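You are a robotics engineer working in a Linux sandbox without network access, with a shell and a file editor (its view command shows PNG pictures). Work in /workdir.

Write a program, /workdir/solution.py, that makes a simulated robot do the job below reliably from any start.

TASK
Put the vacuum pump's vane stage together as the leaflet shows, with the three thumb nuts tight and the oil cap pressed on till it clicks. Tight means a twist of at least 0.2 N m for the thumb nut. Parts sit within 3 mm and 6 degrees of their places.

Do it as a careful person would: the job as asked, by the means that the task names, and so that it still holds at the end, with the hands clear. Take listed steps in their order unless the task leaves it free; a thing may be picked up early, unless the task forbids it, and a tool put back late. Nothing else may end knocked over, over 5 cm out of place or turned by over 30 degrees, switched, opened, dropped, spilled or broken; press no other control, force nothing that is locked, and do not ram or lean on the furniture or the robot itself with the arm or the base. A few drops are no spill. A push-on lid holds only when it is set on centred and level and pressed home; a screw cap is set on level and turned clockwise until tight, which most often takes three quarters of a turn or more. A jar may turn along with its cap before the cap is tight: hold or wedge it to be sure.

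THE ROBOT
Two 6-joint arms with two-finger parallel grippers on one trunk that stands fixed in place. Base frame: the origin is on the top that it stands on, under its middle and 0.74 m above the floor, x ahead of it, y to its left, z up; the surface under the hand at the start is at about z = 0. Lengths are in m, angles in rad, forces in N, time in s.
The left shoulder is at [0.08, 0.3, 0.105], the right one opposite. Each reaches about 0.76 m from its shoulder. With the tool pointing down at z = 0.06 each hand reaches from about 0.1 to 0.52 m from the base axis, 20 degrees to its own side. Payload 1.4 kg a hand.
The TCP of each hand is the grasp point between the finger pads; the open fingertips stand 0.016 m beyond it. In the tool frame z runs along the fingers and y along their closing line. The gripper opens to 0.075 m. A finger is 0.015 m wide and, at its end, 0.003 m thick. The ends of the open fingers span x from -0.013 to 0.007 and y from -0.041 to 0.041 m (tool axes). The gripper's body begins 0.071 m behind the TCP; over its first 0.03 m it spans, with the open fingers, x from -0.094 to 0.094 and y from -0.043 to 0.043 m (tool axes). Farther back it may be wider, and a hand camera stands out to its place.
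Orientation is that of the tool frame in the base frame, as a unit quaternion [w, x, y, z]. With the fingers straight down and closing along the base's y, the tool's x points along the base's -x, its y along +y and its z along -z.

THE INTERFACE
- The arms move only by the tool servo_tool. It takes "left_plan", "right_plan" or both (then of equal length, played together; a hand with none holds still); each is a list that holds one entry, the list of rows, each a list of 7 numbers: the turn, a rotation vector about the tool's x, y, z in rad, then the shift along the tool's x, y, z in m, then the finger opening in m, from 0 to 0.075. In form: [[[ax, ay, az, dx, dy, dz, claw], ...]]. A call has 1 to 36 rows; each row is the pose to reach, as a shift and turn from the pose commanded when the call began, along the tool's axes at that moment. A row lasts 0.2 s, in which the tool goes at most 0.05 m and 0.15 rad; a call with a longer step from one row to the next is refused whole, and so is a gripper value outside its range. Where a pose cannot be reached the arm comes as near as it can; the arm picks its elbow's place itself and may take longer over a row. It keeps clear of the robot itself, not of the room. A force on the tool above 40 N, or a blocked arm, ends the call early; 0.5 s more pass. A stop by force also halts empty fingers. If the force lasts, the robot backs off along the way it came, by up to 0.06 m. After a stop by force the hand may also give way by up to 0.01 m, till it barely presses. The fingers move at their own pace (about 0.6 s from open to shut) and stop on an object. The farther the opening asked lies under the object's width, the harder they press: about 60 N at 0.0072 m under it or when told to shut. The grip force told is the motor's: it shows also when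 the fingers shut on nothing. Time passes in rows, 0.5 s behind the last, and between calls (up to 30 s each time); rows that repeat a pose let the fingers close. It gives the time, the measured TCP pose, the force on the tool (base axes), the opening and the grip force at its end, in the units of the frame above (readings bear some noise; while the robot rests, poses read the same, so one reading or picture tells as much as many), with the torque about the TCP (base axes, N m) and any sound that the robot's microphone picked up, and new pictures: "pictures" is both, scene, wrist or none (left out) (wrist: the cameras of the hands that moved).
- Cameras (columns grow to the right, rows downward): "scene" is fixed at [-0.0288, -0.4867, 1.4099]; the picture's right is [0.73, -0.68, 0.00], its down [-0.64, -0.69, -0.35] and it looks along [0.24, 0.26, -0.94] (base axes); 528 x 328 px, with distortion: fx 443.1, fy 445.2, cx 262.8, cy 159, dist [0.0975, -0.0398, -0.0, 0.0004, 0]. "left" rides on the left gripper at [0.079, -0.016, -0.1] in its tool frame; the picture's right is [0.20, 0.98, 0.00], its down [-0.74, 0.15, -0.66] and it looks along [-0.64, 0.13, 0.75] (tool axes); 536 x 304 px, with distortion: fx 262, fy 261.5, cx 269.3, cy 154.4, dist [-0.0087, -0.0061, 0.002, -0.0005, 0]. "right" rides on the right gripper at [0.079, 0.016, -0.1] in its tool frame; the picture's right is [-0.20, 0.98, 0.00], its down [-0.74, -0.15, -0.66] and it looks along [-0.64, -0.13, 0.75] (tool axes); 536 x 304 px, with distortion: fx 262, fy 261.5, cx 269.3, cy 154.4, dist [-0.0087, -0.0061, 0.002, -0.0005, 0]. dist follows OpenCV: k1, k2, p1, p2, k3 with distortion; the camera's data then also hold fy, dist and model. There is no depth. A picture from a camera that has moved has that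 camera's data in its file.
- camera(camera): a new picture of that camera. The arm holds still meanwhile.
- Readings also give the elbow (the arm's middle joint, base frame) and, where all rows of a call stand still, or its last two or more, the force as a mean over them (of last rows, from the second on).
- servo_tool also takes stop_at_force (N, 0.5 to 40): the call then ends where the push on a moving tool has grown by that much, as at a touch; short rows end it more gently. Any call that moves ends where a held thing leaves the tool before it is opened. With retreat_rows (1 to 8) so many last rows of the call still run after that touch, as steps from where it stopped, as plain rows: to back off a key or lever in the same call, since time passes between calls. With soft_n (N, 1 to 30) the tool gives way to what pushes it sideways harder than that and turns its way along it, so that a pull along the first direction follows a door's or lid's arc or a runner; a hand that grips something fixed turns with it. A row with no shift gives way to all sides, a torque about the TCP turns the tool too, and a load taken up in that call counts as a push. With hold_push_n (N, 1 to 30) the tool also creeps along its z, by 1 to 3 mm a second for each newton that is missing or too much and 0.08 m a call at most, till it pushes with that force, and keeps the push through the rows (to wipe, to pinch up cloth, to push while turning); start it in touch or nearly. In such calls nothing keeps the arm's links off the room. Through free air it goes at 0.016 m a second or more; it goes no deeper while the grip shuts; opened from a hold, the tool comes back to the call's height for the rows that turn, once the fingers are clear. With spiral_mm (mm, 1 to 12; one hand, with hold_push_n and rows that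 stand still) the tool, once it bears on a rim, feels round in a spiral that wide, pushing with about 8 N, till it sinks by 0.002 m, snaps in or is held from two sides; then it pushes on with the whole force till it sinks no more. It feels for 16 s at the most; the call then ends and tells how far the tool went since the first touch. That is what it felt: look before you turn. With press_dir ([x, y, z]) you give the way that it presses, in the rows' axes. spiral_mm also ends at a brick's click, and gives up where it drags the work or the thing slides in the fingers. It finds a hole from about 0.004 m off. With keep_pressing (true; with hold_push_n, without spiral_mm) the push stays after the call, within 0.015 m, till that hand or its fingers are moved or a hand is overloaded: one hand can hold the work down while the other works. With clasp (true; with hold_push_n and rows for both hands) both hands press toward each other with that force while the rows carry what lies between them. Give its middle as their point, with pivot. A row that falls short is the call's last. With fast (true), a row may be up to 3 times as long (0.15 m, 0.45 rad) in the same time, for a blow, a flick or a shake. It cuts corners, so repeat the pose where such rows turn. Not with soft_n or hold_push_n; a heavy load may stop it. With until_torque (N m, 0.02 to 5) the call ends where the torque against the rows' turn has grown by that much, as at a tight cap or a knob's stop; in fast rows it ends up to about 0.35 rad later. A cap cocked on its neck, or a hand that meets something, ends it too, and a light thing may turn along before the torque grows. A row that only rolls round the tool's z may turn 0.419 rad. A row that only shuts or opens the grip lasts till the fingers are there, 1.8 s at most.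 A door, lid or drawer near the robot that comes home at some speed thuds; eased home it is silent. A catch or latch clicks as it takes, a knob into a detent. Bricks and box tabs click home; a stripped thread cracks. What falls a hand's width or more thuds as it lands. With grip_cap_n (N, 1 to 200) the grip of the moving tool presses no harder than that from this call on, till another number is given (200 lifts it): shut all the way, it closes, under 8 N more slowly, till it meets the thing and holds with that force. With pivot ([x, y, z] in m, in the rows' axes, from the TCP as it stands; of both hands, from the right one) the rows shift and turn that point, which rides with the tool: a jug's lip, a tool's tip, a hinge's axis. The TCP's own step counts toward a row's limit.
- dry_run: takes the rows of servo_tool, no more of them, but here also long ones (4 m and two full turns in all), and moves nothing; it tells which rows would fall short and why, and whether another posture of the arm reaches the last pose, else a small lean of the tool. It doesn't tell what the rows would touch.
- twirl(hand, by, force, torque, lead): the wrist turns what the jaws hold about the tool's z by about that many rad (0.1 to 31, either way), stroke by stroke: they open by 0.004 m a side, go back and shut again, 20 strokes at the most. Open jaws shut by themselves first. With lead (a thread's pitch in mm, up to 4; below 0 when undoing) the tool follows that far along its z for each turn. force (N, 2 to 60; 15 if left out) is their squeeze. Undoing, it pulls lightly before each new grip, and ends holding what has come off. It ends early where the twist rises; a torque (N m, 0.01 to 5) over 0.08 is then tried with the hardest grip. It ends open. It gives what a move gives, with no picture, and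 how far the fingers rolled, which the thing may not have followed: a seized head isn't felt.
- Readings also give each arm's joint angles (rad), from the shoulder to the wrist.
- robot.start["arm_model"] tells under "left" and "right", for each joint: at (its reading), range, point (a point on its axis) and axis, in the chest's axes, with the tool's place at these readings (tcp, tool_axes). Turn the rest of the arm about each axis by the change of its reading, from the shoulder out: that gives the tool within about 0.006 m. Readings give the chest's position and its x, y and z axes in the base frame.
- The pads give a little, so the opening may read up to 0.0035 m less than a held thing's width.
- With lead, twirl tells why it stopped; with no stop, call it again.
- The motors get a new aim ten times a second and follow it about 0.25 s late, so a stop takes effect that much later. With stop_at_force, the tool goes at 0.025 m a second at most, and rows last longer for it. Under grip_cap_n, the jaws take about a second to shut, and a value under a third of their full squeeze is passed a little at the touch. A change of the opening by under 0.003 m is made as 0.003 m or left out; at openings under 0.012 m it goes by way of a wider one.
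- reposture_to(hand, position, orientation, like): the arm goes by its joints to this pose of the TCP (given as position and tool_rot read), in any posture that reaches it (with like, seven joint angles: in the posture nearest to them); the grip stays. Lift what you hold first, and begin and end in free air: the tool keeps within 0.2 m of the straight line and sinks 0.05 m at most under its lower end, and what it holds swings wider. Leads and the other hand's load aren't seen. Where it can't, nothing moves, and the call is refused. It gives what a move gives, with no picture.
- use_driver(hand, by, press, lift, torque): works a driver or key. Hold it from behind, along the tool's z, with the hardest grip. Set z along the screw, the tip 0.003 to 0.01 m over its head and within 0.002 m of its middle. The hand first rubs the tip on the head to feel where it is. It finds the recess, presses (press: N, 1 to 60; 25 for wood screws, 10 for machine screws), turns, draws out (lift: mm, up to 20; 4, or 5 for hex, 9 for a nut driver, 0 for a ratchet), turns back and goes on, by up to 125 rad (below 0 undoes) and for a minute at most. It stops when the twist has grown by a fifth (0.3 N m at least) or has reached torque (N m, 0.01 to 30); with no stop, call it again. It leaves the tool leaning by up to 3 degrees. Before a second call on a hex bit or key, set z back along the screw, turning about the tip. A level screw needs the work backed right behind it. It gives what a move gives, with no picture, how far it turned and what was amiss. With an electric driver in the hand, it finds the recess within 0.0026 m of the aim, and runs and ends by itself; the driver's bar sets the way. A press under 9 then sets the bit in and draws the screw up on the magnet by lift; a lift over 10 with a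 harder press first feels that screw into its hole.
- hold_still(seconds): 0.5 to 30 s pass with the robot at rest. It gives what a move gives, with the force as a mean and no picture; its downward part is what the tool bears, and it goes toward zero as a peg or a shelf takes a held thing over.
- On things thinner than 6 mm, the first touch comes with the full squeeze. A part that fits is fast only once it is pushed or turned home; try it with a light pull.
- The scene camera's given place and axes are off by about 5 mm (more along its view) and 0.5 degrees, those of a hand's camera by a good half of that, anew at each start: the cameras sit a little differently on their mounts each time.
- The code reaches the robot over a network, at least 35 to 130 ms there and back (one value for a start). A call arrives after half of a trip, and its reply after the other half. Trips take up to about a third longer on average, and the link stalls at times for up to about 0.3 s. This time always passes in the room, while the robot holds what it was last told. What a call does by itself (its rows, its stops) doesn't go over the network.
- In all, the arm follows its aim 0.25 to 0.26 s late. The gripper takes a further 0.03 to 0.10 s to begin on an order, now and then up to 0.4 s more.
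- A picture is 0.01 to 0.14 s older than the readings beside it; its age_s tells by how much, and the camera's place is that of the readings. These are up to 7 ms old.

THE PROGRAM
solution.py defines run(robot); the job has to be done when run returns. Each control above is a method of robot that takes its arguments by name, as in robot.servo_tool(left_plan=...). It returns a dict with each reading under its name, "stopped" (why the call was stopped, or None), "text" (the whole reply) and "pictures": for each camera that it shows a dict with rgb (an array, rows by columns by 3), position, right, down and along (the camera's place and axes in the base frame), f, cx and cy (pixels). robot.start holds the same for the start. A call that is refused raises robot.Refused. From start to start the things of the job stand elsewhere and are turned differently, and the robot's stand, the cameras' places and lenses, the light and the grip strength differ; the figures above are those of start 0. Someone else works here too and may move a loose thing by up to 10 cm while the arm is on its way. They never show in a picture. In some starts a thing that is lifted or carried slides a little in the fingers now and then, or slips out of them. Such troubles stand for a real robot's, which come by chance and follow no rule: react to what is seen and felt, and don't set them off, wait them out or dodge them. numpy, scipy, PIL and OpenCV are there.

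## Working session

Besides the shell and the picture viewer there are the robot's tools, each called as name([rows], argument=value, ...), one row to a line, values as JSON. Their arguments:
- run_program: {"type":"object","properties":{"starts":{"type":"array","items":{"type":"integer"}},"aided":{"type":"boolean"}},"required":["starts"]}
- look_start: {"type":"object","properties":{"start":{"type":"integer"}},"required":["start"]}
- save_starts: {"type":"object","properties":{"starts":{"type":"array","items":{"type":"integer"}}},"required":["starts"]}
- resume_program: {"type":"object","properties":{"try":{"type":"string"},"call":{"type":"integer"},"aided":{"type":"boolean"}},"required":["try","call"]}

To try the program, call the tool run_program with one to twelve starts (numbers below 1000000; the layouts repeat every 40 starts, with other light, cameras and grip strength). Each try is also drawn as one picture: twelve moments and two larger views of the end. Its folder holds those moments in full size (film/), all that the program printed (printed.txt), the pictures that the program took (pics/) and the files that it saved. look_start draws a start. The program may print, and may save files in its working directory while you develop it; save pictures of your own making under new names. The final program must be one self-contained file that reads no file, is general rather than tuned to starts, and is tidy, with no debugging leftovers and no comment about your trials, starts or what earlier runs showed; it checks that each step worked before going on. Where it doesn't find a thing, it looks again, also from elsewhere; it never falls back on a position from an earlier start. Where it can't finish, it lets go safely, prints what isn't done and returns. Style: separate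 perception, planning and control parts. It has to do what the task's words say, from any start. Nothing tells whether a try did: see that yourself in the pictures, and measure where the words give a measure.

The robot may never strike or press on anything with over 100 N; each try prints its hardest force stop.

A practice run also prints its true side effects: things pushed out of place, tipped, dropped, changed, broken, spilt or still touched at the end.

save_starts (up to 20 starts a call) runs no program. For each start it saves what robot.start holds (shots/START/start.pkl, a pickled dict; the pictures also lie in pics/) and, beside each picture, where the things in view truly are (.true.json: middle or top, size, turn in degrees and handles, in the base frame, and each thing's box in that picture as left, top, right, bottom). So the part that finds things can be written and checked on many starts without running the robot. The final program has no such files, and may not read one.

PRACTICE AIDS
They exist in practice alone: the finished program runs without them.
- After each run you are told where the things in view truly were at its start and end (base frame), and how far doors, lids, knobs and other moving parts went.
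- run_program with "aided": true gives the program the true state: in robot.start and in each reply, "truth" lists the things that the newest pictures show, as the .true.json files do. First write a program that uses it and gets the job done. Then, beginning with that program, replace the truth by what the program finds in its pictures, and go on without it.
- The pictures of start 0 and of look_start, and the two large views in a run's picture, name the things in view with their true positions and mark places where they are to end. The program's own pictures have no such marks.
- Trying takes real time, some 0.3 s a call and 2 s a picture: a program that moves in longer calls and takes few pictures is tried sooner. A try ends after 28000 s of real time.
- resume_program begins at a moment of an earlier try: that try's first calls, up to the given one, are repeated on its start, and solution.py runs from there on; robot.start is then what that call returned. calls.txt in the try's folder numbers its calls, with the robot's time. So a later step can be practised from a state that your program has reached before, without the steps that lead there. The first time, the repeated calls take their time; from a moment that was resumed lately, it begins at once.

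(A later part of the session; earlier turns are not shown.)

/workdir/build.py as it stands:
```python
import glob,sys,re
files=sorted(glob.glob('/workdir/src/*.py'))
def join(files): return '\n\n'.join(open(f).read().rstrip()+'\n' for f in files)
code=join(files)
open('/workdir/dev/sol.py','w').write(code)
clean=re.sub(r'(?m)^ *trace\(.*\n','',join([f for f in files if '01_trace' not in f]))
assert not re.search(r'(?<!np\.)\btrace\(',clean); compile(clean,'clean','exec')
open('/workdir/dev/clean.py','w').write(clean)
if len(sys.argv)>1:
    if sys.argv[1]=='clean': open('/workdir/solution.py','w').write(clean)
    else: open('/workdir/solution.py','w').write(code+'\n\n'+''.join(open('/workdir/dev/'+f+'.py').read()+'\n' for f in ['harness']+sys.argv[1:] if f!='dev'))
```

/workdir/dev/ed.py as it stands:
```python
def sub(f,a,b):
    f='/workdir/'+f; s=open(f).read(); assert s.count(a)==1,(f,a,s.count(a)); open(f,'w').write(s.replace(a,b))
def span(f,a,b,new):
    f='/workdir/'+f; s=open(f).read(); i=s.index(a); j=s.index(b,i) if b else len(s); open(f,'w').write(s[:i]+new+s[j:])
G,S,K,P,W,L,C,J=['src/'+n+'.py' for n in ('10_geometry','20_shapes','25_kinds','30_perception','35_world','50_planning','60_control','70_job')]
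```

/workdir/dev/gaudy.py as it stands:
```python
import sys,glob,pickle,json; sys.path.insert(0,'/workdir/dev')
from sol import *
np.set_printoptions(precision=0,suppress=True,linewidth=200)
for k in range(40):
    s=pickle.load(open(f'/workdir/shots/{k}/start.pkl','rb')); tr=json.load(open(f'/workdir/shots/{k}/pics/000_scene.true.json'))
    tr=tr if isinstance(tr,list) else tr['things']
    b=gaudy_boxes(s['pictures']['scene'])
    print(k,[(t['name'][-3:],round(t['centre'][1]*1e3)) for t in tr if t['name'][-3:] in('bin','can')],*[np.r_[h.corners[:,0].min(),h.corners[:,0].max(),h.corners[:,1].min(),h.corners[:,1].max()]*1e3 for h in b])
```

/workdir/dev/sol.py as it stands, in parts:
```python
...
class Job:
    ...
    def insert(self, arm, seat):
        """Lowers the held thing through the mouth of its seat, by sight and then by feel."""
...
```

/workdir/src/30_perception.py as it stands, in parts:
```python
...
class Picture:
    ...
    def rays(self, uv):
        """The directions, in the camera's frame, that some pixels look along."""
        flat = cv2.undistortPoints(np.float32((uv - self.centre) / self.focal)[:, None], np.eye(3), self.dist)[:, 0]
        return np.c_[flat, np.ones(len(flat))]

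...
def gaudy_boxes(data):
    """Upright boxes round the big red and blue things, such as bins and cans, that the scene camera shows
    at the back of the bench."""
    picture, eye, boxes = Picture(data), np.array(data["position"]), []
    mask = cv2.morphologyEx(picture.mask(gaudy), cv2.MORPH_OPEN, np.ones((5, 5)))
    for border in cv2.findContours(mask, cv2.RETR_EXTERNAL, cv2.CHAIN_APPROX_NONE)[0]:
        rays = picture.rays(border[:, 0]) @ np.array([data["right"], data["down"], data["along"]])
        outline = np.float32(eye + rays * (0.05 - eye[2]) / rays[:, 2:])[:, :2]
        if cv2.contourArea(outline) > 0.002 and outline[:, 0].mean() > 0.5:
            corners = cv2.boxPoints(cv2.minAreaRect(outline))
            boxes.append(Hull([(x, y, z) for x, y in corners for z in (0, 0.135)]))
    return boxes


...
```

```bash
cd /workdir && python - <<'E'
import sys; sys.path.insert(0,'/workdir/dev')
from ed import *
sub(P,'''outline = np.float32(eye + rays * (0.05 - eye[2]) / rays[:, 2:])[:, :2]''','''outline = np.float32(eye[:2] + rays[:, :2] * (0.05 - eye[2]) / rays[:, 2:])''')
E
python build.py; python dev/gaudy.py
```

```text
0 [('can', 400)] [ 506.  805. -783. -612.] [1018. 1091. -266. -208.] [607. 741. 279. 414.]
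1 [('can', 300)] [595. 736. 207. 337.] [ 415.  639. -875. -614.]
2 [('can', 500), ('bin', -580)] [ 478.  796. -611. -495.]
3 [('can', 400)] [ 500.  801. -781. -604.] [609. 719. 294. 408.]
4 [('bin', -280)] [606. 733. 690. 814.] [ 474.  716. -422. -193.]
5 [('can', 500), ('bin', -580)] [ 506.  812. -707. -504.]
6 [('can', 500), ('bin', -580)]
7 [('can', 350)] [ 490.  788. -839. -649.] [591. 718. 238. 365.]
8 [('bin', -380)] [ 559.  818. -487. -288.]
9 [('can', 450), ('bin', -630)]
10 [('can', 500), ('bin', -580)] [ 489.  806. -588. -498.]
11 [('can', 450), ('bin', -630)] [595. 704. 350. 459.] [ 479.  785. -751. -534.]
12 [('bin', -280)] [ 479.  795. -392. -188.]
13 [('can', 400)] [618. 715. 341. 430.] [ 435.  758. -795. -475.]
14 [('can', 400)] [596. 714. 313. 381.] [ 452.  686. -812. -575.]
15 [('can', 400)] [ 497.  804. -772. -589.] [603. 696. 319. 417.]
16 [('can', 400)] [ 488.  808. -767. -565.] [571. 720. 252. 438.] [1216. 1372.   78.  214.] [1212. 1284.  420.  499.]
17 [('can', 400)] [ 486.  790. -772. -596.] [591. 719. 300. 420.]
18 [('bin', -280)] [ 495.  802. -402. -216.] [604. 693. 696. 800.]
19 [('bin', -480), ('can', 600)] [606. 732. 512. 632.]
20 [('bin', -480), ('can', 600)] [600. 707. 508. 608.] [ 518.  829. -678. -440.]
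21 [('can', 300)] [ 461.  795. -869. -692.] [1168. 1312. -252. -153.] [581. 722. 185. 339.] [1165. 1267.   85.  177.]
22 [('can', 400)] [599. 710. 308. 386.] [ 476.  779. -781. -586.]
23 [('can', 350)] [592. 706. 263. 320.] [ 395.  701. -857. -531.] [1085. 1155.    0.   46.]
24 [('can', 400)] [ 481.  794. -774. -593.] [591. 707. 310. 417.]
25 [('can', 500), ('bin', -580)] [ 489.  797. -677. -500.]
26 [('can', 500), ('bin', -580)] [564. 731. 411. 499.] [ 486.  862. -871. -615.] [1810. 1983. -314. -198.] [1817. 1900. -675. -590.] [1810. 1975. -584. -453.] [1811. 2184. -289. -114.]
27 [('can', 450), ('bin', -630)] [ 482.  846. -712. -485.] [605. 749. 345. 527.] [1316. 1477.  213.  352.]
28 [('can', 500), ('bin', -580)] [ 487.  753. -854. -549.] [1477. 1586. -209. -101.] [1500. 1649. -140.  -41.]
29 [('bin', -480), ('can', 600)] [603. 731. 520. 641.] [ 530.  736. -595. -445.]
30 [('can', 500), ('bin', -580)] [ 471.  732. -827. -531.] [1444. 1554. -214. -120.] [1447. 1670. -187.  -54.]
31 [('can', 500), ('bin', -580)] [587. 720. 380. 503.]
32 [('can', 400)] [ 485.  804. -780. -579.] [580. 695. 311. 425.]
33 [('bin', -480), ('can', 600)] [569. 708. 519. 626.] [ 518.  685. -705. -521.] [ 601.  839. -637. -420.] [1294. 1455.  -35.   71.]
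34 [('can', 200)] [598. 732. 115. 240.] [  494.   733. -1017.  -771.]
35 [('can', 500), ('bin', -580)] [ 492.  799. -684. -507.]
36 [('can', 450), ('bin', -630)] [ 478.  787. -743. -538.]
37 [('can', 500), ('bin', -580)] [ 477.  789. -690. -500.]
38 [('can', 400)] [  489.   766. -1047.  -693.] [1645. 1833. -732. -538.] [ 1668.  1856. -1015.  -831.]
39 [('can', 300)] [588. 717. 195. 321.] [ 462.  645. -905. -662.]
```

```bash
cd /workdir && ls && wc -l src/*.py && diff -r src src_bak13 | head -150
```

```text
build.py
calls.pkl
dev
events.pkl
pics
runs
shots
solution.py
src
src_bak1
src_bak10
src_bak11
src_bak12
src_bak13
src_bak2
src_bak3
src_bak4
src_bak5
src_bak6
src_bak7
src_bak8
src_bak9
start0
tmp
trace.txt
    28 src/00_head.py
     2 src/01_trace.py
   135 src/10_geometry.py
   308 src/20_shapes.py
   152 src/25_kinds.py
   424 src/30_perception.py
   332 src/35_world.py
   359 src/50_planning.py
   226 src/60_control.py
   521 src/70_job.py
  2487 total
diff -r src/25_kinds.py src_bak13/25_kinds.py
68,71d67
< def gaudy(r, g, b):
<     return (r > 1.5 * g) | (b > 1.5 * r)
< 
< 
diff -r src/30_perception.py src_bak13/30_perception.py
188,192d187
<     def rays(self, uv):
<         """The directions, in the camera's frame, that some pixels look along."""
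<         flat = cv2.undistortPoints(np.float32((uv - self.centre) / self.focal)[:, None], np.eye(3), self.dist)[:, 0]
<         return np.c_[flat, np.ones(len(flat))]
< 
401,414d395
< def gaudy_boxes(data):
<     """Upright boxes round the big red and blue things, such as bins and cans, that the scene camera shows
<     at the back of the bench."""
<     picture, eye, boxes = Picture(data), np.array(data["position"]), []
<     mask = cv2.morphologyEx(picture.mask(gaudy), cv2.MORPH_OPEN, np.ones((5, 5)))
<     for border in cv2.findContours(mask, cv2.RETR_EXTERNAL, cv2.CHAIN_APPROX_NONE)[0]:
<         rays = picture.rays(border[:, 0]) @ np.array([data["right"], data["down"], data["along"]])
<         outline = np.float32(eye[:2] + rays[:, :2] * (0.05 - eye[2]) / rays[:, 2:])
<         if cv2.contourArea(outline) > 0.002 and outline[:, 0].mean() > 0.5:
<             corners = cv2.boxPoints(cv2.minAreaRect(outline))
<             boxes.append(Hull([(x, y, z) for x, y in corners for z in (0, 0.135)]))
<     return boxes
< 
< 
419c400
<         rays = picture.rays(border[:, 0]) @ camera[:3, :3].T
---
>         rays = np.c_[(border[:, 0] - picture.centre) / picture.focal, np.ones(len(border))] @ camera[:3, :3].T
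diff -r src/50_planning.py src_bak13/50_planning.py
254c254
<     def viewpoint(self, hand, point, distance, unlike=(), axis=Z):
---
>     def viewpoint(self, hand, point, distance, unlike, axis):
diff -r src/70_job.py src_bak13/70_job.py
11d10
< CLOSE_LOOK = 0.2  # the distance from which the camera inspects a small thing
164,168c163,164
<         """The arm that is handiest for a close look at a point."""
<         def bother(hand):
<             no_view = self.planner.viewpoint(hand, point, CLOSE_LOOK + 0.01) is None
<             return norm(point - hand.chain.base) + 0.1 * is_parked(hand) + no_view
<         return self.use(min(self.world.hands.values(), key=bother))
---
>         return self.use(min(self.world.hands.values(),
>                             key=lambda hand: norm(point - hand.chain.base) + 0.1 * is_parked(hand)))
237c233
<     def inspect(self, arm, thing, unlike=(), distance=CLOSE_LOOK, axis=Z):
---
>     def inspect(self, arm, thing, unlike=(), distance=0.2, axis=Z):
246,248c242,243
<         """Takes a good look at a thing if there is room for one, and counts it as lost if it doesn't show."""
<         before = self.world.picture
<         if not self.inspect(arm, thing, unlike, axis=axis) and self.world.picture is not before:
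---
>         """Takes a good look at a thing, and counts it as lost if it doesn't show."""
>         if not self.inspect(arm, thing, unlike, axis=axis):
267c262
<             self.inspect(arm, thing, eyes, CLOSE_LOOK + (0 if eyes else 0.03))
---
>             self.inspect(arm, thing, eyes, 0.2 if eyes else 0.23)
```

```bash
cd /workdir && cp tmp/solution_058.py solution.py && cat src/00_head.py src/10_geometry.py src/25_kinds.py
```

```text
"""Assembles the vane stage of a vacuum pump with two soft arms and their hand cameras.

The file has six parts: geometry and kinematics, the shapes of the things, perception,
planning, control, and the job itself. Lengths are in m unless a name says mm.
"""
import contextlib
import itertools

import cv2
import numpy as np
from scipy.spatial import ConvexHull
from scipy.spatial.transform import Rotation

MM = 1e-3
DEG = np.pi / 180
X, Y, Z = np.eye(3)


class Trouble(Exception):
    """A step did not work out."""


class Slip(Trouble):
    """A thing has left the fingers."""


class Impasse(Exception):
    """The job cannot be finished."""
# ======================================================================================
# Geometry and kinematics
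# ======================================================================================

def norm(v):
    return np.linalg.norm(v, axis=-1)


def unit(v):
    return v / np.maximum(norm(v), 1e-12)[..., None]


def skew(v):
    return np.array([[0, -v[2], v[1]], [v[2], 0, -v[0]], [-v[1], v[0], 0]])


def pose(rotation=np.eye(3), position=(0, 0, 0)):
    T = np.eye(4)
    T[:3, :3], T[:3, 3] = rotation, position
    return T


def shift(*position):
    """The shift by x, y, z, by a vector, or by each of a stack of vectors."""
    v = np.asarray(position[0] if len(position) == 1 else position, float)
    T = np.tile(np.eye(4), v.shape[:-1] + (1, 1))
    T[..., :3, 3] = v
    return T


def spin(axis, angles):
    """The turn (or turns) about an axis through the origin, as 4 x 4 matrices."""
    K = np.zeros((4, 4))
    K[:3, :3] = skew(axis)
    a = np.asarray(angles, float)[..., None, None]
    return np.eye(4) + np.sin(a) * K + (1 - np.cos(a)) * (K @ K)


def twist(d):
    """The pose made of a rotation vector d[:3] and a shift d[3:]."""
    return pose(cv2.Rodrigues(np.array(d[:3], float))[0], d[3:])


def untwist(T):
    return np.r_[Rotation.from_matrix(T[:3, :3]).as_rotvec(), T[:3, 3]]


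def inverse(T):
    return pose(T[:3, :3].T, -T[:3, :3].T @ T[:3, 3])


def apply(T, points):
    return points @ np.swapaxes(T[..., :3, :3], -1, -2) + T[..., None, :3, 3]


def adjoint(T):
    """Carries a small twist from the frame T to the frame that T is given in."""
    A = np.zeros((6, 6))
    A[:3, :3] = A[3:, 3:] = T[:3, :3]
    A[3:, :3] = skew(T[:3, 3]) @ T[:3, :3]
    return A


def angle_between(a, b):
    return np.arccos(np.clip(np.sum(unit(a) * unit(b), axis=-1), -1, 1))


def yaw_of(T):
    return np.arctan2(T[1, 0] - T[0, 1], T[0, 0] + T[1, 1])


DOWN = pose(np.diag([-1.0, 1, -1]))
JOINT_LOW = np.array([-2.583, -1.536, 0.035, -1.536, 0.035, -2.059])
JOINT_HIGH = np.array([3.019, 2.059, 3.054, 1.536, 3.107, 2.059])


class Chain:
    """The nominal kinematics of one arm. Joint vectors and poses may come in stacks."""

    def __init__(self, side):
        self.side = side
        self.base = np.array([0.06, 0.3 * side, 0.105])
        self.points = self.base + np.array([[0, 0, 0], [0.02, 0, 0], [0.02, 0, 0.264], [-0.04, 0, 0.509],
                                            [-0.04, 0, 0.583], [-0.04, 0, 0.583]])
        self.axes = np.array([-side * Z, Y, Y, Y, -side * X, Y])
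        self.rest = pose(np.c_[X, side * Z, -side * Y], self.points[5] + [0.044, -0.1663 * side, 0])

    def links(self, q):
        """The tool's pose, and a point on each joint's axis with its direction."""
        T, points, axes = np.broadcast_to(np.eye(4), q.shape[:-1] + (4, 4)), [], []
        for j, (point, axis) in enumerate(zip(self.points, self.axes)):
            points.append(T[..., :3, :3] @ point + T[..., :3, 3])
            axes.append(T[..., :3, :3] @ axis)
            step = spin(axis, q[..., j])
            step[..., :3, 3] = point - step[..., :3, :3] @ point
            T = T @ step
        return T @ self.rest, np.stack(points, -2), np.stack(axes, -2)

    def tool(self, q):
        return self.links(q)[0]

    def jacobian(self, q, point):
        """Rows: the turn of the tool and the shift of a point that rides with it."""
        _, points, axes = self.links(q)
        return np.r_[axes.T, np.cross(axes, point - points).T]

    def lever(self, q, point):
        """The lever that a weight at a point of the tool has on each joint."""
        T, points, axes = self.links(q)
        return (np.cross(apply(T, np.array([point])) - points, -Z) * axes).sum(-1)

    def joints(self, T):
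        """The joint angles for a tool pose; NaN where the arm is too short."""
        x, z = T[..., :3, 0], T[..., :3, 2]
        wrist = T[..., :3, 3] - 0.1663 * z - 0.044 * x - self.base
        azimuth = np.arctan2(wrist[..., 1], wrist[..., 0])
        out = np.stack([np.cos(azimuth), np.sin(azimuth), 0 * azimuth], -1)
        lean = np.arctan2((z * out).sum(-1), z[..., 2]) % (2 * np.pi)
        swing = np.arccos(np.clip(-self.side * (z * np.cross(Z, out)).sum(-1), -1, 1))
        a = (wrist * out).sum(-1) - 0.02 - 0.074 * np.sin(lean)
        b = wrist[..., 2] - 0.074 * np.cos(lean)
        upper, lower = 0.264, np.hypot(0.06, 0.245)
        cosine = (a * a + b * b - upper ** 2 - lower ** 2) / (2 * upper * lower)
        bend = np.arccos(np.where(abs(cosine) < 1, cosine, np.nan))
        shoulder = np.arctan2(a, b) - np.arctan2(lower * np.sin(bend), upper + lower * np.cos(bend))
        elbow = bend + np.arctan2(0.06, 0.245)
        unrolled = np.cos(lean)[..., None] * out - np.sin(lean)[..., None] * Z
        roll = np.arctan2((x * np.cross(z, unrolled)).sum(-1), (x * unrolled).sum(-1))
        return np.stack([-self.side * azimuth, shoulder, elbow, lean - shoulder - elbow, swing,
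                         -self.side * roll], -1)


def joint_margin(q):
    """How far the joints are from the ends of their ranges; -1 for no solution."""
    return np.nan_to_num(np.minimum(q - JOINT_LOW, JOINT_HIGH - q).min(-1), nan=-1.0)
ALL_ROUND = np.arange(0, 360, 15)
PITCHES = (-38, -30, -20, -10, 0, 10, 20, 30, 40, 50)
SWEEP = 0.019  # how far off its middle the wide open fingers may come down on a small thing
SLANTS = (-90, -70, -55, -45, -40, 45, 50, 60, 70, 80, 90)


def pinches(yaws, width, floor, top, at=(0, 0), cost=0.0, pitches=PITCHES, wall=False):
    """Ways to pinch a thing from above between two heights: (tool pose in the thing, width, cost).
    The fingers close level, across the yaw, and may lean about their closing line. On a curved
    wall the middle of the pads, which widen backward, goes to the given spot."""
    found = []
    for yaw, pitch in itertools.product(np.asarray(yaws) * DEG, np.asarray(pitches) * DEG):
        beyond = ((top - floor) / 2 - FINGER_FRONT * abs(np.sin(pitch))) / np.cos(pitch)
        aside = wall * (top - floor) / 2 * np.tan(40 * DEG - pitch)
        tool = (shift(np.array([*at, (top + floor) / 2]) * MM) @ spin(Z, yaw) @ shift(-aside * MM, 0, 0)
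                @ spin(Y, -pitch) @ DOWN @ shift(0, 0, (beyond - FINGER[0, 0]) * MM))
        found.append((tool, width * MM, cost))
    return found


def slanted_pinches(yaws, width, floor, depth):
    """Pinches that suit a thing both standing and lying, and so can turn it from one to the other. The
    fingertips reach down its axis to the floor, and past the axis by the depth."""
    found = []
    for yaw, pitch in itertools.product(np.asarray(yaws) * DEG, SLANTS):
        tool, side = spin(Y, -pitch * DEG) @ DOWN, np.sign(pitch)
        x, _, z = apply(tool, FINGER_TIP).T
        found.append((spin(Z, yaw) @ shift(side * (depth * MM - max(side * x)), 0, floor * MM - min(z)) @ tool,
                      width * MM, 3.0))
    return found


def end_pinches(length, radius, floor, roll=0):
    """Pinches on the two ends of a lying thing."""
    lying = shift(0, 0, radius * MM) @ spin(X, np.pi / 2) @ spin(Z, roll * DEG) @ shift(0, 0, -length / 2 * MM)
    return [(inverse(lying) @ tool, width, 4.0)
            for tool, width, _ in pinches((0, 180), length, floor, 2 * radius, pitches=(-20, 0, 20, 40))]


def lug_pinches():
    """Pinches across a lug of the cover, from beyond its rim or from its flat side, which can turn it over."""
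    return [(shift(np.array([*STUDS[0], COVER_MM / 2]) * MM) @ spin(Y, slant * DEG) @ spin(Z, yaw) @ DOWN
             @ shift(0, 0, (5 - FINGER[0, 0]) * MM), 21.6 * MM, 3.0)
            for slant in range(90, 151, 10) for yaw in (0, np.pi)]


def from_below(grips, height):
    """The same grips from the other end of a thing."""
    return [(shift(0, 0, height * MM) @ spin(X, np.pi) @ tool, width, cost + 1) for tool, width, cost in grips]


def any_colour(r, g, b):
    return r >= 0


def brass(r, g, b):
    return (g > 1.18 * b) & (r > g) & (g > 0.7 * r)


def red(r, g, b):
    return r > 1.3 * g


def brown(r, g, b):
    return r > 1.16 * g


def gaudy(r, g, b):
    return (r > 1.5 * g) | (b > 1.5 * r)


def glinting(r, g, b):
    """Thin streaks that are brighter than what lies beside them."""
    return g > 1.15 * cv2.morphologyEx(g, cv2.MORPH_OPEN, np.ones((13, 13)))


class Kind:
    """A kind of thing.
    turns: the turns about its axis that change nothing. Each of them repeats the given grips.
    sweeps: grips that may also begin off its middle, so that the fingers draw it out of a tight spot.
    falls: the tilts and rolls in which it may lie after a fall; reversible: its two ends are alike.
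    topples: the tilts and rolls from which it tips back upright when it is let go.
    crowns: the places on top where to press it. weight: in kg.
    proof, colour, spots: what a find must show: a share of its outline, and a colour at some spots
    (or not that colour, if it is plain). lenience: how much less of a share does after a long search."""

    def __init__(self, name, shape, turns=(0,), grips=(), sweeps=(), falls=(), topples=(), reversible=False,
                 crowns=((0, 0),), weight=0.0, proof=0.7, lenience=0.13, colour=any_colour, spots=None, plain=False):
        self.name, self.shape, self.reversible, self.weight = name, shape, reversible, weight
        self.turns, self.round = spin(Z, np.asarray(turns) * DEG), len(turns) > 4
        grips = [(*grip, 0.0) for grip in grips]
        grips += [(tool, width, cost + 3, aside) for tool, width, cost in sweeps for aside in (-SWEEP, SWEEP)]
        self.grips = np.array([turn @ grip[0] for turn in self.turns for grip in grips])
        self.widths, self.costs, self.asides = (np.tile([grip[k] for grip in grips], len(turns)) for k in (1, 2, 3))
        self.rests = [self.resting(tilt * DEG, roll * DEG) for tilt, roll in [(0, 0), *falls]]
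        self.topples = [self.resting(tilt * DEG, roll * DEG) for tilt, roll in topples]
        self.crowns = np.array([(x * MM, y * MM, shape.corners[:, 2].max()) for x, y in crowns])
        around = shape.middle + 0.4 * shape.radius * np.array(list(itertools.product((-1, 0, 1), repeat=3)))
        self.proof, self.lenience, self.colour, self.plain = proof, lenience, colour, plain
        self.spots = around if spots is None else np.array(spots) * MM

    def resting(self, tilt, roll):
        """Its pose on a level top."""
        T = spin(X, tilt) @ spin(Z, roll) @ shift(-self.shape.middle * Z)
        return shift(0, 0, -self.shape.lowest(T)) @ T

    def yaws(self, rest):
        """The yaws in which it looks different when it rests so. A reversible thing lies top toward the robot."""
        if abs(rest[2, 2]) < 0.99:
            return -np.arange(0, np.pi if self.reversible else 2 * np.pi, 3.5 * MM / self.shape.radius)
        return np.zeros(1) if self.round else np.arange(0, 2 * np.pi / len(self.turns), 4.5 * MM / self.shape.radius)


def both_ends(grips, height):
    return grips + from_below(grips, height)


LEAFLET = Kind("leaflet", leaflet_shape(), proof=0.92, lenience=0.0)
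PUMP = Kind("pump base", pump_shape(), proof=0.75, lenience=0.1)
PIN_RACK = Kind("pin rack", rack_shape(15, 38, 14.8, 60), (0, 180), proof=0.82, lenience=0.06, colour=brown,
                spots=[(0, -19, 20), (0, 19, 20)], plain=True)
VANE_RACK = Kind("vane rack", rack_shape(16, 74, 12.5, 94), (0, 180), proof=0.74, lenience=0.0, colour=brown,
                 spots=np.add(VANE_PLACES, (0, 0, 20)))
PIN = Kind("dowel pin", pin_shape(), ALL_ROUND, falls=[(90, 0)], reversible=True,
           proof=0.74, lenience=0.06, colour=glinting, spots=[(0, 0, z) for z in range(4, 31, 2)],
           grips=pinches([0], 8, 19, 34) + both_ends(slanted_pinches([0], 8, 15, 2.9), 34) + end_pinches(34, 4, 1.1))
ROTOR = Kind("rotor", rotor_shape(), (0, 90, 180, 270), crowns=[(11, 11), (-11, -11)], weight=0.3,
             falls=[(90, roll) for roll in (0, 22, 45, 68)], reversible=True,
             grips=pinches((30, 45, 60), 52, 10, 28) + both_ends(slanted_pinches((30, 60), 52, 8, 9), 28))
RING = Kind("stator ring", ring_shape(), crowns=[(30, 17), (0, 34), (-34, 0), (0, -34), (30, -17)], weight=0.5, grips=[
    grip for a in (30, 90, 150, 165, 180, 195, 210, 270, 330)
    for grip in pinches((a - 90, a + 90), 11, 15, 28, 32.9 * np.array([np.cos(a * DEG), np.sin(a * DEG)]), wall=True)])
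VANE = Kind("vane", vane_shape(), (0, 180), falls=[(90, 0), (90, 90)], reversible=True,
            colour=brown, spots=[(0, 0, 9), (0, 0, 18)],
            grips=pinches([0], 5.6, 17, 27) + pinches([90], 15.4, 17, 27, cost=1.5)
            + end_pinches(27, 2.8, 1.1) + end_pinches(27, 7.7, 3, roll=90)
            + both_ends(slanted_pinches([0], 5.6, 14.5, 6) + slanted_pinches([90], 15.4, 14.5, 1.8), 27))
COVER = Kind("end cover", cover_shape(), (0, 120, 240), falls=[(145, 90)], topples=[(66, 90)], weight=0.13,
             grips=pinches(range(0, 120, 15), 27.5, 11, 23) + lug_pinches())
NUT = Kind("thumb nut", nut_shape(), ALL_ROUND, falls=[(90, 0), (68.3, 0), (180, 0)], colour=brass,
           grips=pinches([0], 26, 9, 22) + slanted_pinches([0], 26, 9, 8) + end_pinches(22, 13, 5)
           + from_below(pinches([0], 26, 2, 11) + slanted_pinches([0], 26, 2, 8), 22),
           sweeps=pinches([0], 26, 11, 22, pitches=PITCHES[:4]))
CAP = Kind("oil cap", cap_shape(), ALL_ROUND, falls=[(90, 0), (180, 0)], colour=red,
           grips=both_ends(pinches([0], 22, 4, 16) + slanted_pinches([0], 22, 4, 7), 16) + end_pinches(16, 11, 4),
           sweeps=pinches([0], 22, 6, 16, pitches=PITCHES[:4]))
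NUT_STEP = 5 * DEG
NUT_SWEEPS = [np.array([grip[0] for grip in pinches(np.arange(720, 0, -NUT_STEP / DEG), 26, 9, 22, pitches=[pitch])])
              for pitch in (15, 25, 5, 35)]
NUT_OPENING = 0.042
FINGERTIPS = np.array([grip[0] for grip in pinches(ALL_ROUND, 0, 0, 0, pitches=(0, 10, 20, 30))])
CONTENTS = {PIN_RACK: (PIN, PIN_PLACES), VANE_RACK: (VANE, VANE_PLACES)}
```

```bash
cd /workdir && cat src/30_perception.py
```

```text
# ======================================================================================
# Perception: one Kalman filter holds the errors of both arms and the poses of all things.
# It is fed by fitting the edges of the shapes to the pictures.
# ======================================================================================

def spread(tilt, yaw, across, height):
    """Standard deviations of a pose, from degrees and mm."""
    return np.array([tilt * DEG, tilt * DEG, yaw * DEG, across * MM, across * MM, height * MM])


def level(T, sigma):
    """The covariance of the pose T, from standard deviations along the base's axes."""
    axes = np.kron(np.eye(2), T[:3, :3])
    return axes.T @ np.diag(np.square(sigma)) @ axes


def batches(count, size):
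    return [slice(start, start + size) for start in range(0, count, size)]


class Belief:
    """The joint covariance of all estimates. Each estimate keeps its own mean."""

    def __init__(self):
        self.cov, self.members = np.zeros((0, 0)), []

    def add(self, member, size):
        self.cov = np.pad(self.cov, (0, size))
        self.members.append(member)
        return np.arange(len(self.cov) - size, len(self.cov))

    def loosen(self, slot, sigma, keep=1.0):
        self.cov[slot] *= np.reshape(keep, (-1, 1))
        self.cov[:, slot] *= keep
        self.cov[slot, slot] += np.square(sigma)

    def relation(self, a, b):
        """The pose of frame b in frame a, and how it depends on the estimates."""
        Tb = b.pose()
        return inverse(a.pose()) @ Tb, adjoint(inverse(Tb)) @ (b.jacobian() - a.jacobian())

    def update(self, a, b, measured, information, pull=np.zeros(6)):
        """Takes in a measurement of the pose of b in a."""
        total = np.zeros(len(self.cov))
        for _ in range(3):
            T, J = self.relation(a, b)
            gain = self.cov @ J.T @ np.linalg.inv(np.eye(6) + information @ J @ self.cov @ J.T)
            step = gain @ (pull + information @ (untwist(inverse(T) @ measured) + J @ total)) - total
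            for member in self.members:
                member.correct(step[member.slot])
            total += step
            if abs(step).max() < 2e-3:
                break
        self.cov -= gain @ information @ J @ self.cov
        self.cov = (self.cov + self.cov.T) / 2


class Frame:
    """An estimated pose, relative to a parent frame or to the base frame."""

    def __init__(self, belief, parent=None, local=np.eye(4), sigma=np.zeros(6)):
        self.belief, self.slot = belief, belief.add(self, 6)
        self.put(parent, local, sigma)

    def put(self, parent, local, sigma):
        self.parent, self.local = parent, local
        self.belief.loosen(self.slot, 0.0, keep=0.0)
        self.belief.cov[np.ix_(self.slot, self.slot)] = level(self.pose(), sigma)

    def correct(self, step):
        self.local = self.local @ twist(step)

    def turn_by(self, change):
        """Gives the frame other axes in the same body."""
        cov, A = self.belief.cov, adjoint(inverse(change))
        self.local, cov[self.slot] = self.local @ change, A @ cov[self.slot]
        cov[:, self.slot] = cov[:, self.slot] @ A.T

    def pose(self):
        return self.local if self.parent is None else self.parent.pose() @ self.local

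    def jacobian(self):
        J = np.zeros((6, len(self.belief.cov))) if self.parent is None else self.parent.jacobian()
        J[:, self.slot] += adjoint(self.pose())
        return J


class Hand:
    """Where the tool truly is: each joint differs from its reading by an offset, by sag under
    weight and by some slack that changes as the arm moves."""

    OFFSET = np.array([0.012, 0.012, 0.012, 0.045, 0.035, 0.045])
    SLACK = np.full(6, 2.5e-3)

    def __init__(self, belief, name):
        side = 1 if name == "left" else -1
        self.belief, self.name, self.chain = belief, name, Chain(side)
        self.slot, self.errors = belief.add(self, 18), np.zeros((3, 6))
        belief.loosen(self.slot, np.r_[self.OFFSET, np.full(6, 0.04), self.SLACK])
        self.q, self.gap, self.held, self.held_gap, self.finger_looks = np.zeros(6), 0.075, None, 0.0, 0
        axes = Rotation.from_matrix(np.array([[0.203 * side, 0.9792, 0], [-0.7385, 0.1531 * side, -0.6567],
                                              [-0.643, 0.1333 * side, 0.7542]]).T).as_matrix()
        self.camera_y = -0.0164 * side
        self.camera = Frame(belief, self, pose(axes, [0.0787, self.camera_y, -0.1002]), spread(0.25, 0.25, 2.7, 2.7))

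    def correct(self, step):
        self.errors += step.reshape(3, 6)

    def moved_to(self, q):
        keep = np.exp(-(abs(q - self.q) + 0.02 * np.tanh(norm(q - self.q) / 0.01)) / 0.25)
        self.errors[2] *= keep
        self.belief.loosen(self.slot[12:], self.SLACK * np.sqrt(1 - keep ** 2), keep)
        self.q = q

    def levers(self, q):
        """On each joint: the lever of the gripper's own weight, and the moment of its load in kg m."""
        own = self.chain.lever(q, (-0.035, 0, -0.1))
        if self.held is None:
            return own, 0 * own
        return own, self.held.kind.weight * self.chain.lever(q, self.held.local[:3, 3] + 0.012 * self.held.local[:3, 2])

    def strain(self, q):
        own, load = self.levers(q)
        return own + load / 0.7

    def error(self, q):
        return self.errors[0] + self.errors[1] * self.strain(q) + self.errors[2]

    def pose_at(self, q):
        return self.chain.tool(q + self.error(q))

    def pose(self):
        return self.pose_at(self.q)

    def joints_for(self, T):
        """The joint readings at which the tool truly has the pose (or poses) T."""
        true = self.chain.joints(T)
        return true - self.error(true - self.error(true))

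    def jacobian(self, q=None):
        q = self.q if q is None else q
        J = np.zeros((6, len(self.belief.cov)))
        by_joint = self.chain.jacobian(q + self.error(q), np.zeros(3))
        J[:, self.slot] = np.c_[by_joint, by_joint * self.strain(q), by_joint]
        return J

    def doubt(self, q, frame):
        """The standard deviation of the TCP's place against a frame, with the joints at q."""
        J = (adjoint(inverse(self.pose_at(q))) @ (frame.jacobian() - self.jacobian(q)))[3:]
        return np.sqrt(np.trace(J @ self.belief.cov @ J.T))

    def curvature(self):
        """How far off the filter's linear reckoning may be, for as long as the hand's lean is in doubt."""
        J = self.jacobian()[:3]
        return np.trace(J @ self.belief.cov @ J.T) * np.repeat([1.0, 0.5], 3)

    def fingers(self):
        return finger_shape(self.gap, self.camera.local[1, 3])


class Picture:
    """A picture with its lens, prepared for finding edges."""

    def __init__(self, data, covered_rows=0):
        self.rgb = data["rgb"].astype(np.float32)
        self.focal = np.float32([data["f"], data.get("fy", data["f"])])
        self.centre = np.float32([data["cx"], data["cy"]])
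        self.dist = np.float32(data.get("dist", np.zeros(5)))
        self.size = np.array([self.rgb.shape[1], self.rgb.shape[0] - covered_rows])
        r, g, b = np.moveaxis(self.rgb, 2, 0)
        self.channels = np.dstack([cv2.GaussianBlur((r + g + b) / 3, (0, 0), 0.6),
                                   cv2.GaussianBlur(1.3 * (r - g), (0, 0), 0.9),
                                   cv2.GaussianBlur(0.4 * (r + g) - 0.8 * b, (0, 0), 0.9)])
        self.slopes = [cv2.Sobel(self.channels, -1, *d) / 8 for d in ((1, 0), (0, 1))]
        self.grain = max(0.6, float(np.median(norm(self.slopes[0]))))
        self.maps = {}

    def project(self, points):
        p = points[..., :2] / np.maximum(points[..., 2:], 1e-3)
        x, y = p[..., 0], p[..., 1]
        k1, k2, p1, p2, _ = self.dist
        r2 = np.minimum(x * x + y * y, 2.0)
        k = 1 + k1 * r2 + k2 * r2 * r2
        bent = np.stack([x * k + 2 * p1 * x * y + p2 * (r2 + 2 * x * x),
                         y * k + p1 * (r2 + 2 * y * y) + 2 * p2 * x * y], -1)
        return bent * self.focal + self.centre

    def rays(self, uv):
        """The directions, in the camera's frame, that some pixels look along."""
        flat = cv2.undistortPoints(np.float32((uv - self.centre) / self.focal)[:, None], np.eye(3), self.dist)[:, 0]
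        return np.c_[flat, np.ones(len(flat))]

    def shows(self, uv, border=2):
        return ((uv > border) & (uv < self.size - 1 - border)).all(-1)

    def sample(self, image, uv, interpolation=cv2.INTER_LINEAR):
        return cv2.remap(image, uv.astype(np.float32), None, interpolation, borderMode=cv2.BORDER_REPLICATE)

    def mask(self, colour):
        return colour(*cv2.split(cv2.GaussianBlur(self.rgb, (0, 0), 1.0))).astype(np.uint8)

    def shows_colour(self, colour, spots):
        """Whether a fair share of some spots, given in the camera's frame, have a colour close by."""
        u, v = np.moveaxis(np.clip(self.project(spots) + 0.5, 0, self.size - 1).astype(int), -1, 0)
        return cv2.dilate(self.mask(colour), np.ones((5, 5)))[v, u].mean(-1) > 0.7

    def nearest_edges(self, uv, normals, reach):
        """The offset of the best edge along each normal, and its weight from 0 (none) to 1."""
        offsets = np.arange(-reach - 1, reach + 1.01, 0.5)
        beside = np.c_[-normals[:, 1], normals[:, 0]]
        line = uv[:, None] + offsets[:, None] * normals[:, None]
        profile = sum(self.sample(self.channels, line + k * beside[:, None], cv2.INTER_CUBIC) for k in (-1, 0, 1)) / 3
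        slope = norm(profile[:, 2:] - profile[:, :-2])
        before, peak, after, offsets = slope[:, :-2], slope[:, 1:-1], slope[:, 2:], offsets[2:-2]
        is_edge = (peak >= before) & (peak > after) & (peak > 2 * self.grain)
        merit = is_edge * np.sqrt(peak) * np.exp(-0.5 * (offsets / (0.7 * reach)) ** 2)
        best = np.arange(len(uv)), merit.argmax(1)
        a, b, c = before[best], peak[best], after[best]
        return (offsets[best[1]] + 0.25 * (a - c) / np.minimum(a - 2 * b + c, -1e-6),
                is_edge[best] * b / (b + 4 * self.grain))

    def edge_maps(self, blur):
        """For eight directions of the normal: how much each pixel looks like such an edge."""
        if None not in self.maps:
            across = [norm(self.slopes[0] * np.cos(a) + self.slopes[1] * np.sin(a)) for a in np.arange(8) * np.pi / 8]
            strength = [np.maximum(across[k] - across[k - 4], 0).astype(np.float32) for k in range(8)]
            self.maps[None] = [s / (s + 4 * self.grain) for s in strength]
        if blur not in self.maps:
            box = np.ones((2 * int(blur / 1.5) + 1,) * 2)
            maps = np.array([cv2.GaussianBlur(cv2.dilate(m, box), (0, 0), 0.7 * blur) for m in self.maps[None]])
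            maps[:, [0, self.size[1] - 1]] = maps[:, :, [0, -1]] = 0.15
            self.maps[blur] = maps
        return self.maps[blur]

    def edge_score(self, uv, normals, blur):
        """The mean of the edge maps over the last axis of the points."""
        direction = np.round(np.arctan2(normals[..., 1], normals[..., 0]) * 8 / np.pi).astype(int) % 8
        u, v = (np.clip(uv[..., k] + 0.5, 0, self.size[k] - 1).astype(int) for k in (0, 1))
        return self.edge_maps(blur)[direction, v, u].mean(-1)


class Outline:
    """The edges of a shape that a picture should show when the shape has the pose T in the camera.
    Blockers are other shapes with their poses in the camera."""

    def __init__(self, picture, shape, T, blockers=(), most=700):
        self.picture = picture
        eye = inverse(T)[:3, 3]
        points, tangents = shape.edges(eye)
        seen = apply(T, points)
        uv = picture.project(seen)
        in_view = (seen[:, 2] > 0.03) & picture.shows(uv)
        length = norm(picture.project(seen + MM * tangents @ T[:3, :3].T) - uv) * in_view
        self.spacing = max(2.0, length.sum() / most)
        chosen = np.flatnonzero(np.diff(np.floor(np.cumsum(length) / self.spacing), prepend=0))
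        chosen = chosen[~shape.hides(points[chosen], eye, -0.2 * MM)]
        for other, pose_of_other in blockers:
            into = inverse(pose_of_other)
            chosen = chosen[~other.hides(apply(into, seen[chosen]), into[:3, 3], 0.7 * MM)]
        self.points, self.tangents = points[chosen], tangents[chosen]
        self.length = len(chosen) * self.spacing

    def at(self, T):
        """Pixels, unit normals, and how the pixels move with a small twist of the shape."""
        seen = apply(T, self.points)
        depth = np.maximum(seen[:, 2], 0.02)
        lens = np.zeros((len(seen), 2, 3))
        lens[:, 0, 0] = lens[:, 1, 1] = 1
        lens[:, :, 2] = -seen[:, :2] / depth[:, None]
        by_shift = (lens * self.picture.focal[:, None] / depth[:, None, None]) @ T[:3, :3]
        along = unit(np.einsum("nij,nj->ni", by_shift, self.tangents))
        by_turn = np.cross(self.points[:, None], by_shift)
        return self.picture.project(seen), np.c_[along[:, 1], -along[:, 0]], np.concatenate([by_turn, by_shift], 2)

    def search(self, T, cov, count=3):
        """The few poses, within the spread cov about T, that lay the outline best on edges."""
        uv, normals, J = (a[::max(1, len(self.points) // 160)] for a in self.at(T))
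        root = np.linalg.cholesky(cov + 1e-12 * np.eye(6))
        _, pixels, ways = np.linalg.svd(np.einsum("ni,nij->nj", normals, J @ root) / np.sqrt(len(uv)),
                                        full_matrices=False)
        step = 1.5
        while np.prod(2 * np.floor(3.2 * pixels / step) + 1) > 60000:
            step *= 1.1
        axes = [np.arange(-n, n + 1) * step / max(p, 1e-9) for p, n in zip(pixels, np.floor(3.2 * pixels / step))]
        grid = np.stack(np.meshgrid(*axes), -1).reshape(-1, len(axes))
        grid = grid[norm(grid) < 3.5]
        twists = grid @ ways @ root.T
        score = np.concatenate([self.picture.edge_score(uv + np.tensordot(twists[batch], J, (1, 2)),
                                                        normals, round(step / 1.5))
                                for batch in batches(len(grid), 500)]) * (1 - 0.012 * norm(grid) ** 2)
        found, least = [], 0.85 * score.max()
        while len(found) < count and score.max() >= least:
            best = score.argmax()
            found.append(T @ twist(twists[best]))
            score[norm((grid - grid[best]) * pixels) < 1.6 * step] = -1
        return found

    def refine(self, T, prior, cov, reaches):
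        """Pulls the outline onto the edges nearby; the prior pose holds it with the spread cov."""
        stiffness = np.linalg.inv(cov + 1e-12 * np.eye(6))
        for reach in reaches:
            uv, normals, J = self.at(T)
            offsets, weights = self.picture.nearest_edges(uv, normals, reach)
            J = np.einsum("ni,nij->nj", normals, J)
            step = np.zeros(6)
            for _ in range(2):
                robust = weights / (1 + ((offsets - J @ step) / (0.3 * reach)) ** 2)
                information = J.T @ (J * robust[:, None]) * self.spacing
                pull = J.T @ (robust * offsets) * self.spacing
                step = np.linalg.solve(information + stiffness, pull + stiffness @ untwist(inverse(T) @ prior))
            T = T @ twist(step)
        support = np.mean(np.minimum(1.5 * weights, 1) * np.exp(-0.5 * ((offsets - J @ step) / 0.6) ** 2))
        return Sighting(T, information, pull - information @ step, support, self.length)


class Sighting:
    """A pose fitted to a picture: how well it is pinned down, and what share of the outline agrees."""

    def __init__(self, T, information, pull, support, length):
        self.T, self.information, self.pull, self.support, self.length = T, information, pull, support, length
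        self.soften(spread(0.06, 0.06, 0.08, 0.08))

    def soften(self, sigma):
        """Allows for an error that the picture doesn't show."""
        share = np.linalg.inv(np.eye(6) + self.information * sigma ** 2)
        self.information, self.pull = share @ self.information, share @ self.pull

    def surprise(self, prior, cov):
        """How badly this disagrees with a prior pose of the spread cov (a chi-square)."""
        miss = untwist(inverse(prior) @ self.T)
        return miss @ np.linalg.solve(np.eye(6) + self.information @ cov, self.information @ miss)


def fit_shape(picture, shape, prior, cov, blockers=()):
    """Fits a shape to a picture near its expected pose in the camera; None if it is out of sight."""
    outline = Outline(picture, shape, prior, blockers)
    if outline.length < 24:
        return None
    tries = [outline.refine(T, prior, cov, (3, 2)) for T in outline.search(prior, cov)]
    best = max(tries, key=lambda t: t.support - t.surprise(prior, cov) / outline.length)
    outline = Outline(picture, shape, best.T, blockers)
    return outline.refine(best.T, prior, cov, (2, 1.5, 1.5)) if outline.length >= 24 else None


def room_in_view(points):
    """How far points (in the frame of a hand's camera) lie inside the part of its view that the
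    shut fingers leave free."""
    x, y, z = np.moveaxis(points, -1, 0)
    past_fingers = np.maximum(0.85 * abs(x) - 0.53 * (y + 0.2 * z), -y - 0.2 * z)
    return np.minimum.reduce([z - abs(x), y + 0.58 * z, 0.4 * z - y, past_fingers])


def upper_edges(shape, rest):
    """The points and tangents of the edges of a resting shape that show from above, well mixed."""
    eye = apply(inverse(rest), 10 * Z[None])[0]
    points, tangents = shape.edges(eye)
    upper = np.flatnonzero(~shape.hides(points + 3 * MM * unit(eye), eye, 0.1 * MM))
    upper = upper[np.argsort(np.arange(len(upper)) * 0.618 % 1)]
    return points[upper], tangents[upper]


def scan(picture, camera, points, tangents, places, turns, count, facing=-2.0):
    """The few placements, each one of the places and turns, that lay some edges best on edges of the
    picture. facing is the least cosine between the turned z axis and the way to the camera."""
    into = inverse(camera)
    offsets = (apply(turns, points[:150]) @ into[:3, :3].T).astype(np.float32)
    ways = (tangents[:150] @ np.swapaxes(into[:3, :3] @ turns[:, :3, :3], 1, 2)).astype(np.float32)
    origins = apply(into, places).astype(np.float32)
    place, turn = np.nonzero(np.float32(unit(camera[:3, 3] - places)) @ np.float32(turns[:, :3, 2].T) > facing)
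    for used, kept in ((6, 60000), (20, 4000), (150, 1000)) if len(place) else ():
        scores = []
        for batch in batches(len(place), 40000 // used):
            seen, way = origins[place[batch], None] + offsets[turn[batch], :used], ways[turn[batch], :used]
            along = way[..., :2] * seen[..., 2:] - seen[..., :2] * way[..., 2:]
            scores.append(picture.edge_score(picture.project(seen), along[..., ::-1] * np.float32([1, -1]), 2))
        score = np.concatenate(scores)
        best = np.flatnonzero(score >= np.quantile(score, max(0.0, 1 - kept / len(score))))
        best = best[np.argsort(-score[best])]
        place, turn = place[best], turn[best]
    found, apart = [], 0.008 + 0.05 * np.ptp(points, axis=0).max()
    while len(found) < count and len(place):
        found.append(shift(places[place[0]]) @ turns[turn[0]])
        turned = norm(turns[turn, :3, :3] - turns[turn[0], :3, :3]).max(1)
        other = (norm(places[place] - places[place[0]]) > apart) | (turned > 0.39)
        place, turn = place[other], turn[other]
    return found


def leaning_discs(picture, camera, shape, places):
    """Rough poses of a lugged disc at any tilt, with its middle at one of the places. Its circles tell
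    its axis, and then the lugs tell its turn about that."""
    points, tangents = upper_edges(shape, np.eye(4))
    circles = abs((unit(points * [1, 1, 0]) * tangents).sum(1)) < 1e-6
    axes = np.concatenate([spin(Z, np.arange(0, 2 * np.pi - 0.1, 0.2 / np.sin(tilt))) @ spin(X, tilt)
                           for tilt in np.arange(0.2, 1.7, 0.2)]) @ shift(-shape.middle * Z)
    return [T for rough in scan(picture, camera, points[circles], tangents[circles], places, axes, 30, facing=0.5)
            for T in scan(picture, camera, points, tangents, np.zeros((1, 3)),
                          rough @ spin(Z, np.arange(0, 360, 3) * DEG), 1)]


def gaudy_boxes(data):
    """Upright boxes round the big red and blue things, such as bins and cans, that the scene camera shows
    at the back of the bench."""
    picture, eye, boxes = Picture(data), np.array(data["position"]), []
    mask = cv2.morphologyEx(picture.mask(gaudy), cv2.MORPH_OPEN, np.ones((5, 5)))
    for border in cv2.findContours(mask, cv2.RETR_EXTERNAL, cv2.CHAIN_APPROX_NONE)[0]:
        rays = picture.rays(border[:, 0]) @ np.array([data["right"], data["down"], data["along"]])
        outline = np.float32(eye[:2] + rays[:, :2] * (0.05 - eye[2]) / rays[:, 2:])
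        if cv2.contourArea(outline) > 0.002 and outline[:, 0].mean() > 0.5:
            corners = cv2.boxPoints(cv2.minAreaRect(outline))
            boxes.append(Hull([(x, y, z) for x, y in corners for z in (0, 0.135)]))
    return boxes


def lying_pins(picture, camera):
    """The poses of pins that lie on the table. Their sides mirror it, but a bright streak runs along each."""
    found = []
    for border in cv2.findContours(picture.mask(glinting), cv2.RETR_LIST, cv2.CHAIN_APPROX_NONE)[0]:
        rays = picture.rays(border[:, 0]) @ camera[:3, :3].T
        points = camera[:3, 3] + rays * (0.006 - camera[2, 3]) / np.minimum(rays[:, 2:], -0.1)
        (x, y), (a, b), degrees = cv2.minAreaRect(np.float32(points[:, :2]))
        if 0.029 < max(a, b) < 0.039 and min(a, b) < 0.0095 and picture.shows(border).all():
            found.append(shift(x, y, 0) @ spin(Z, -((90 * (a > b) - degrees) % 180) * DEG) @ PIN.rests[1])
    return found
```

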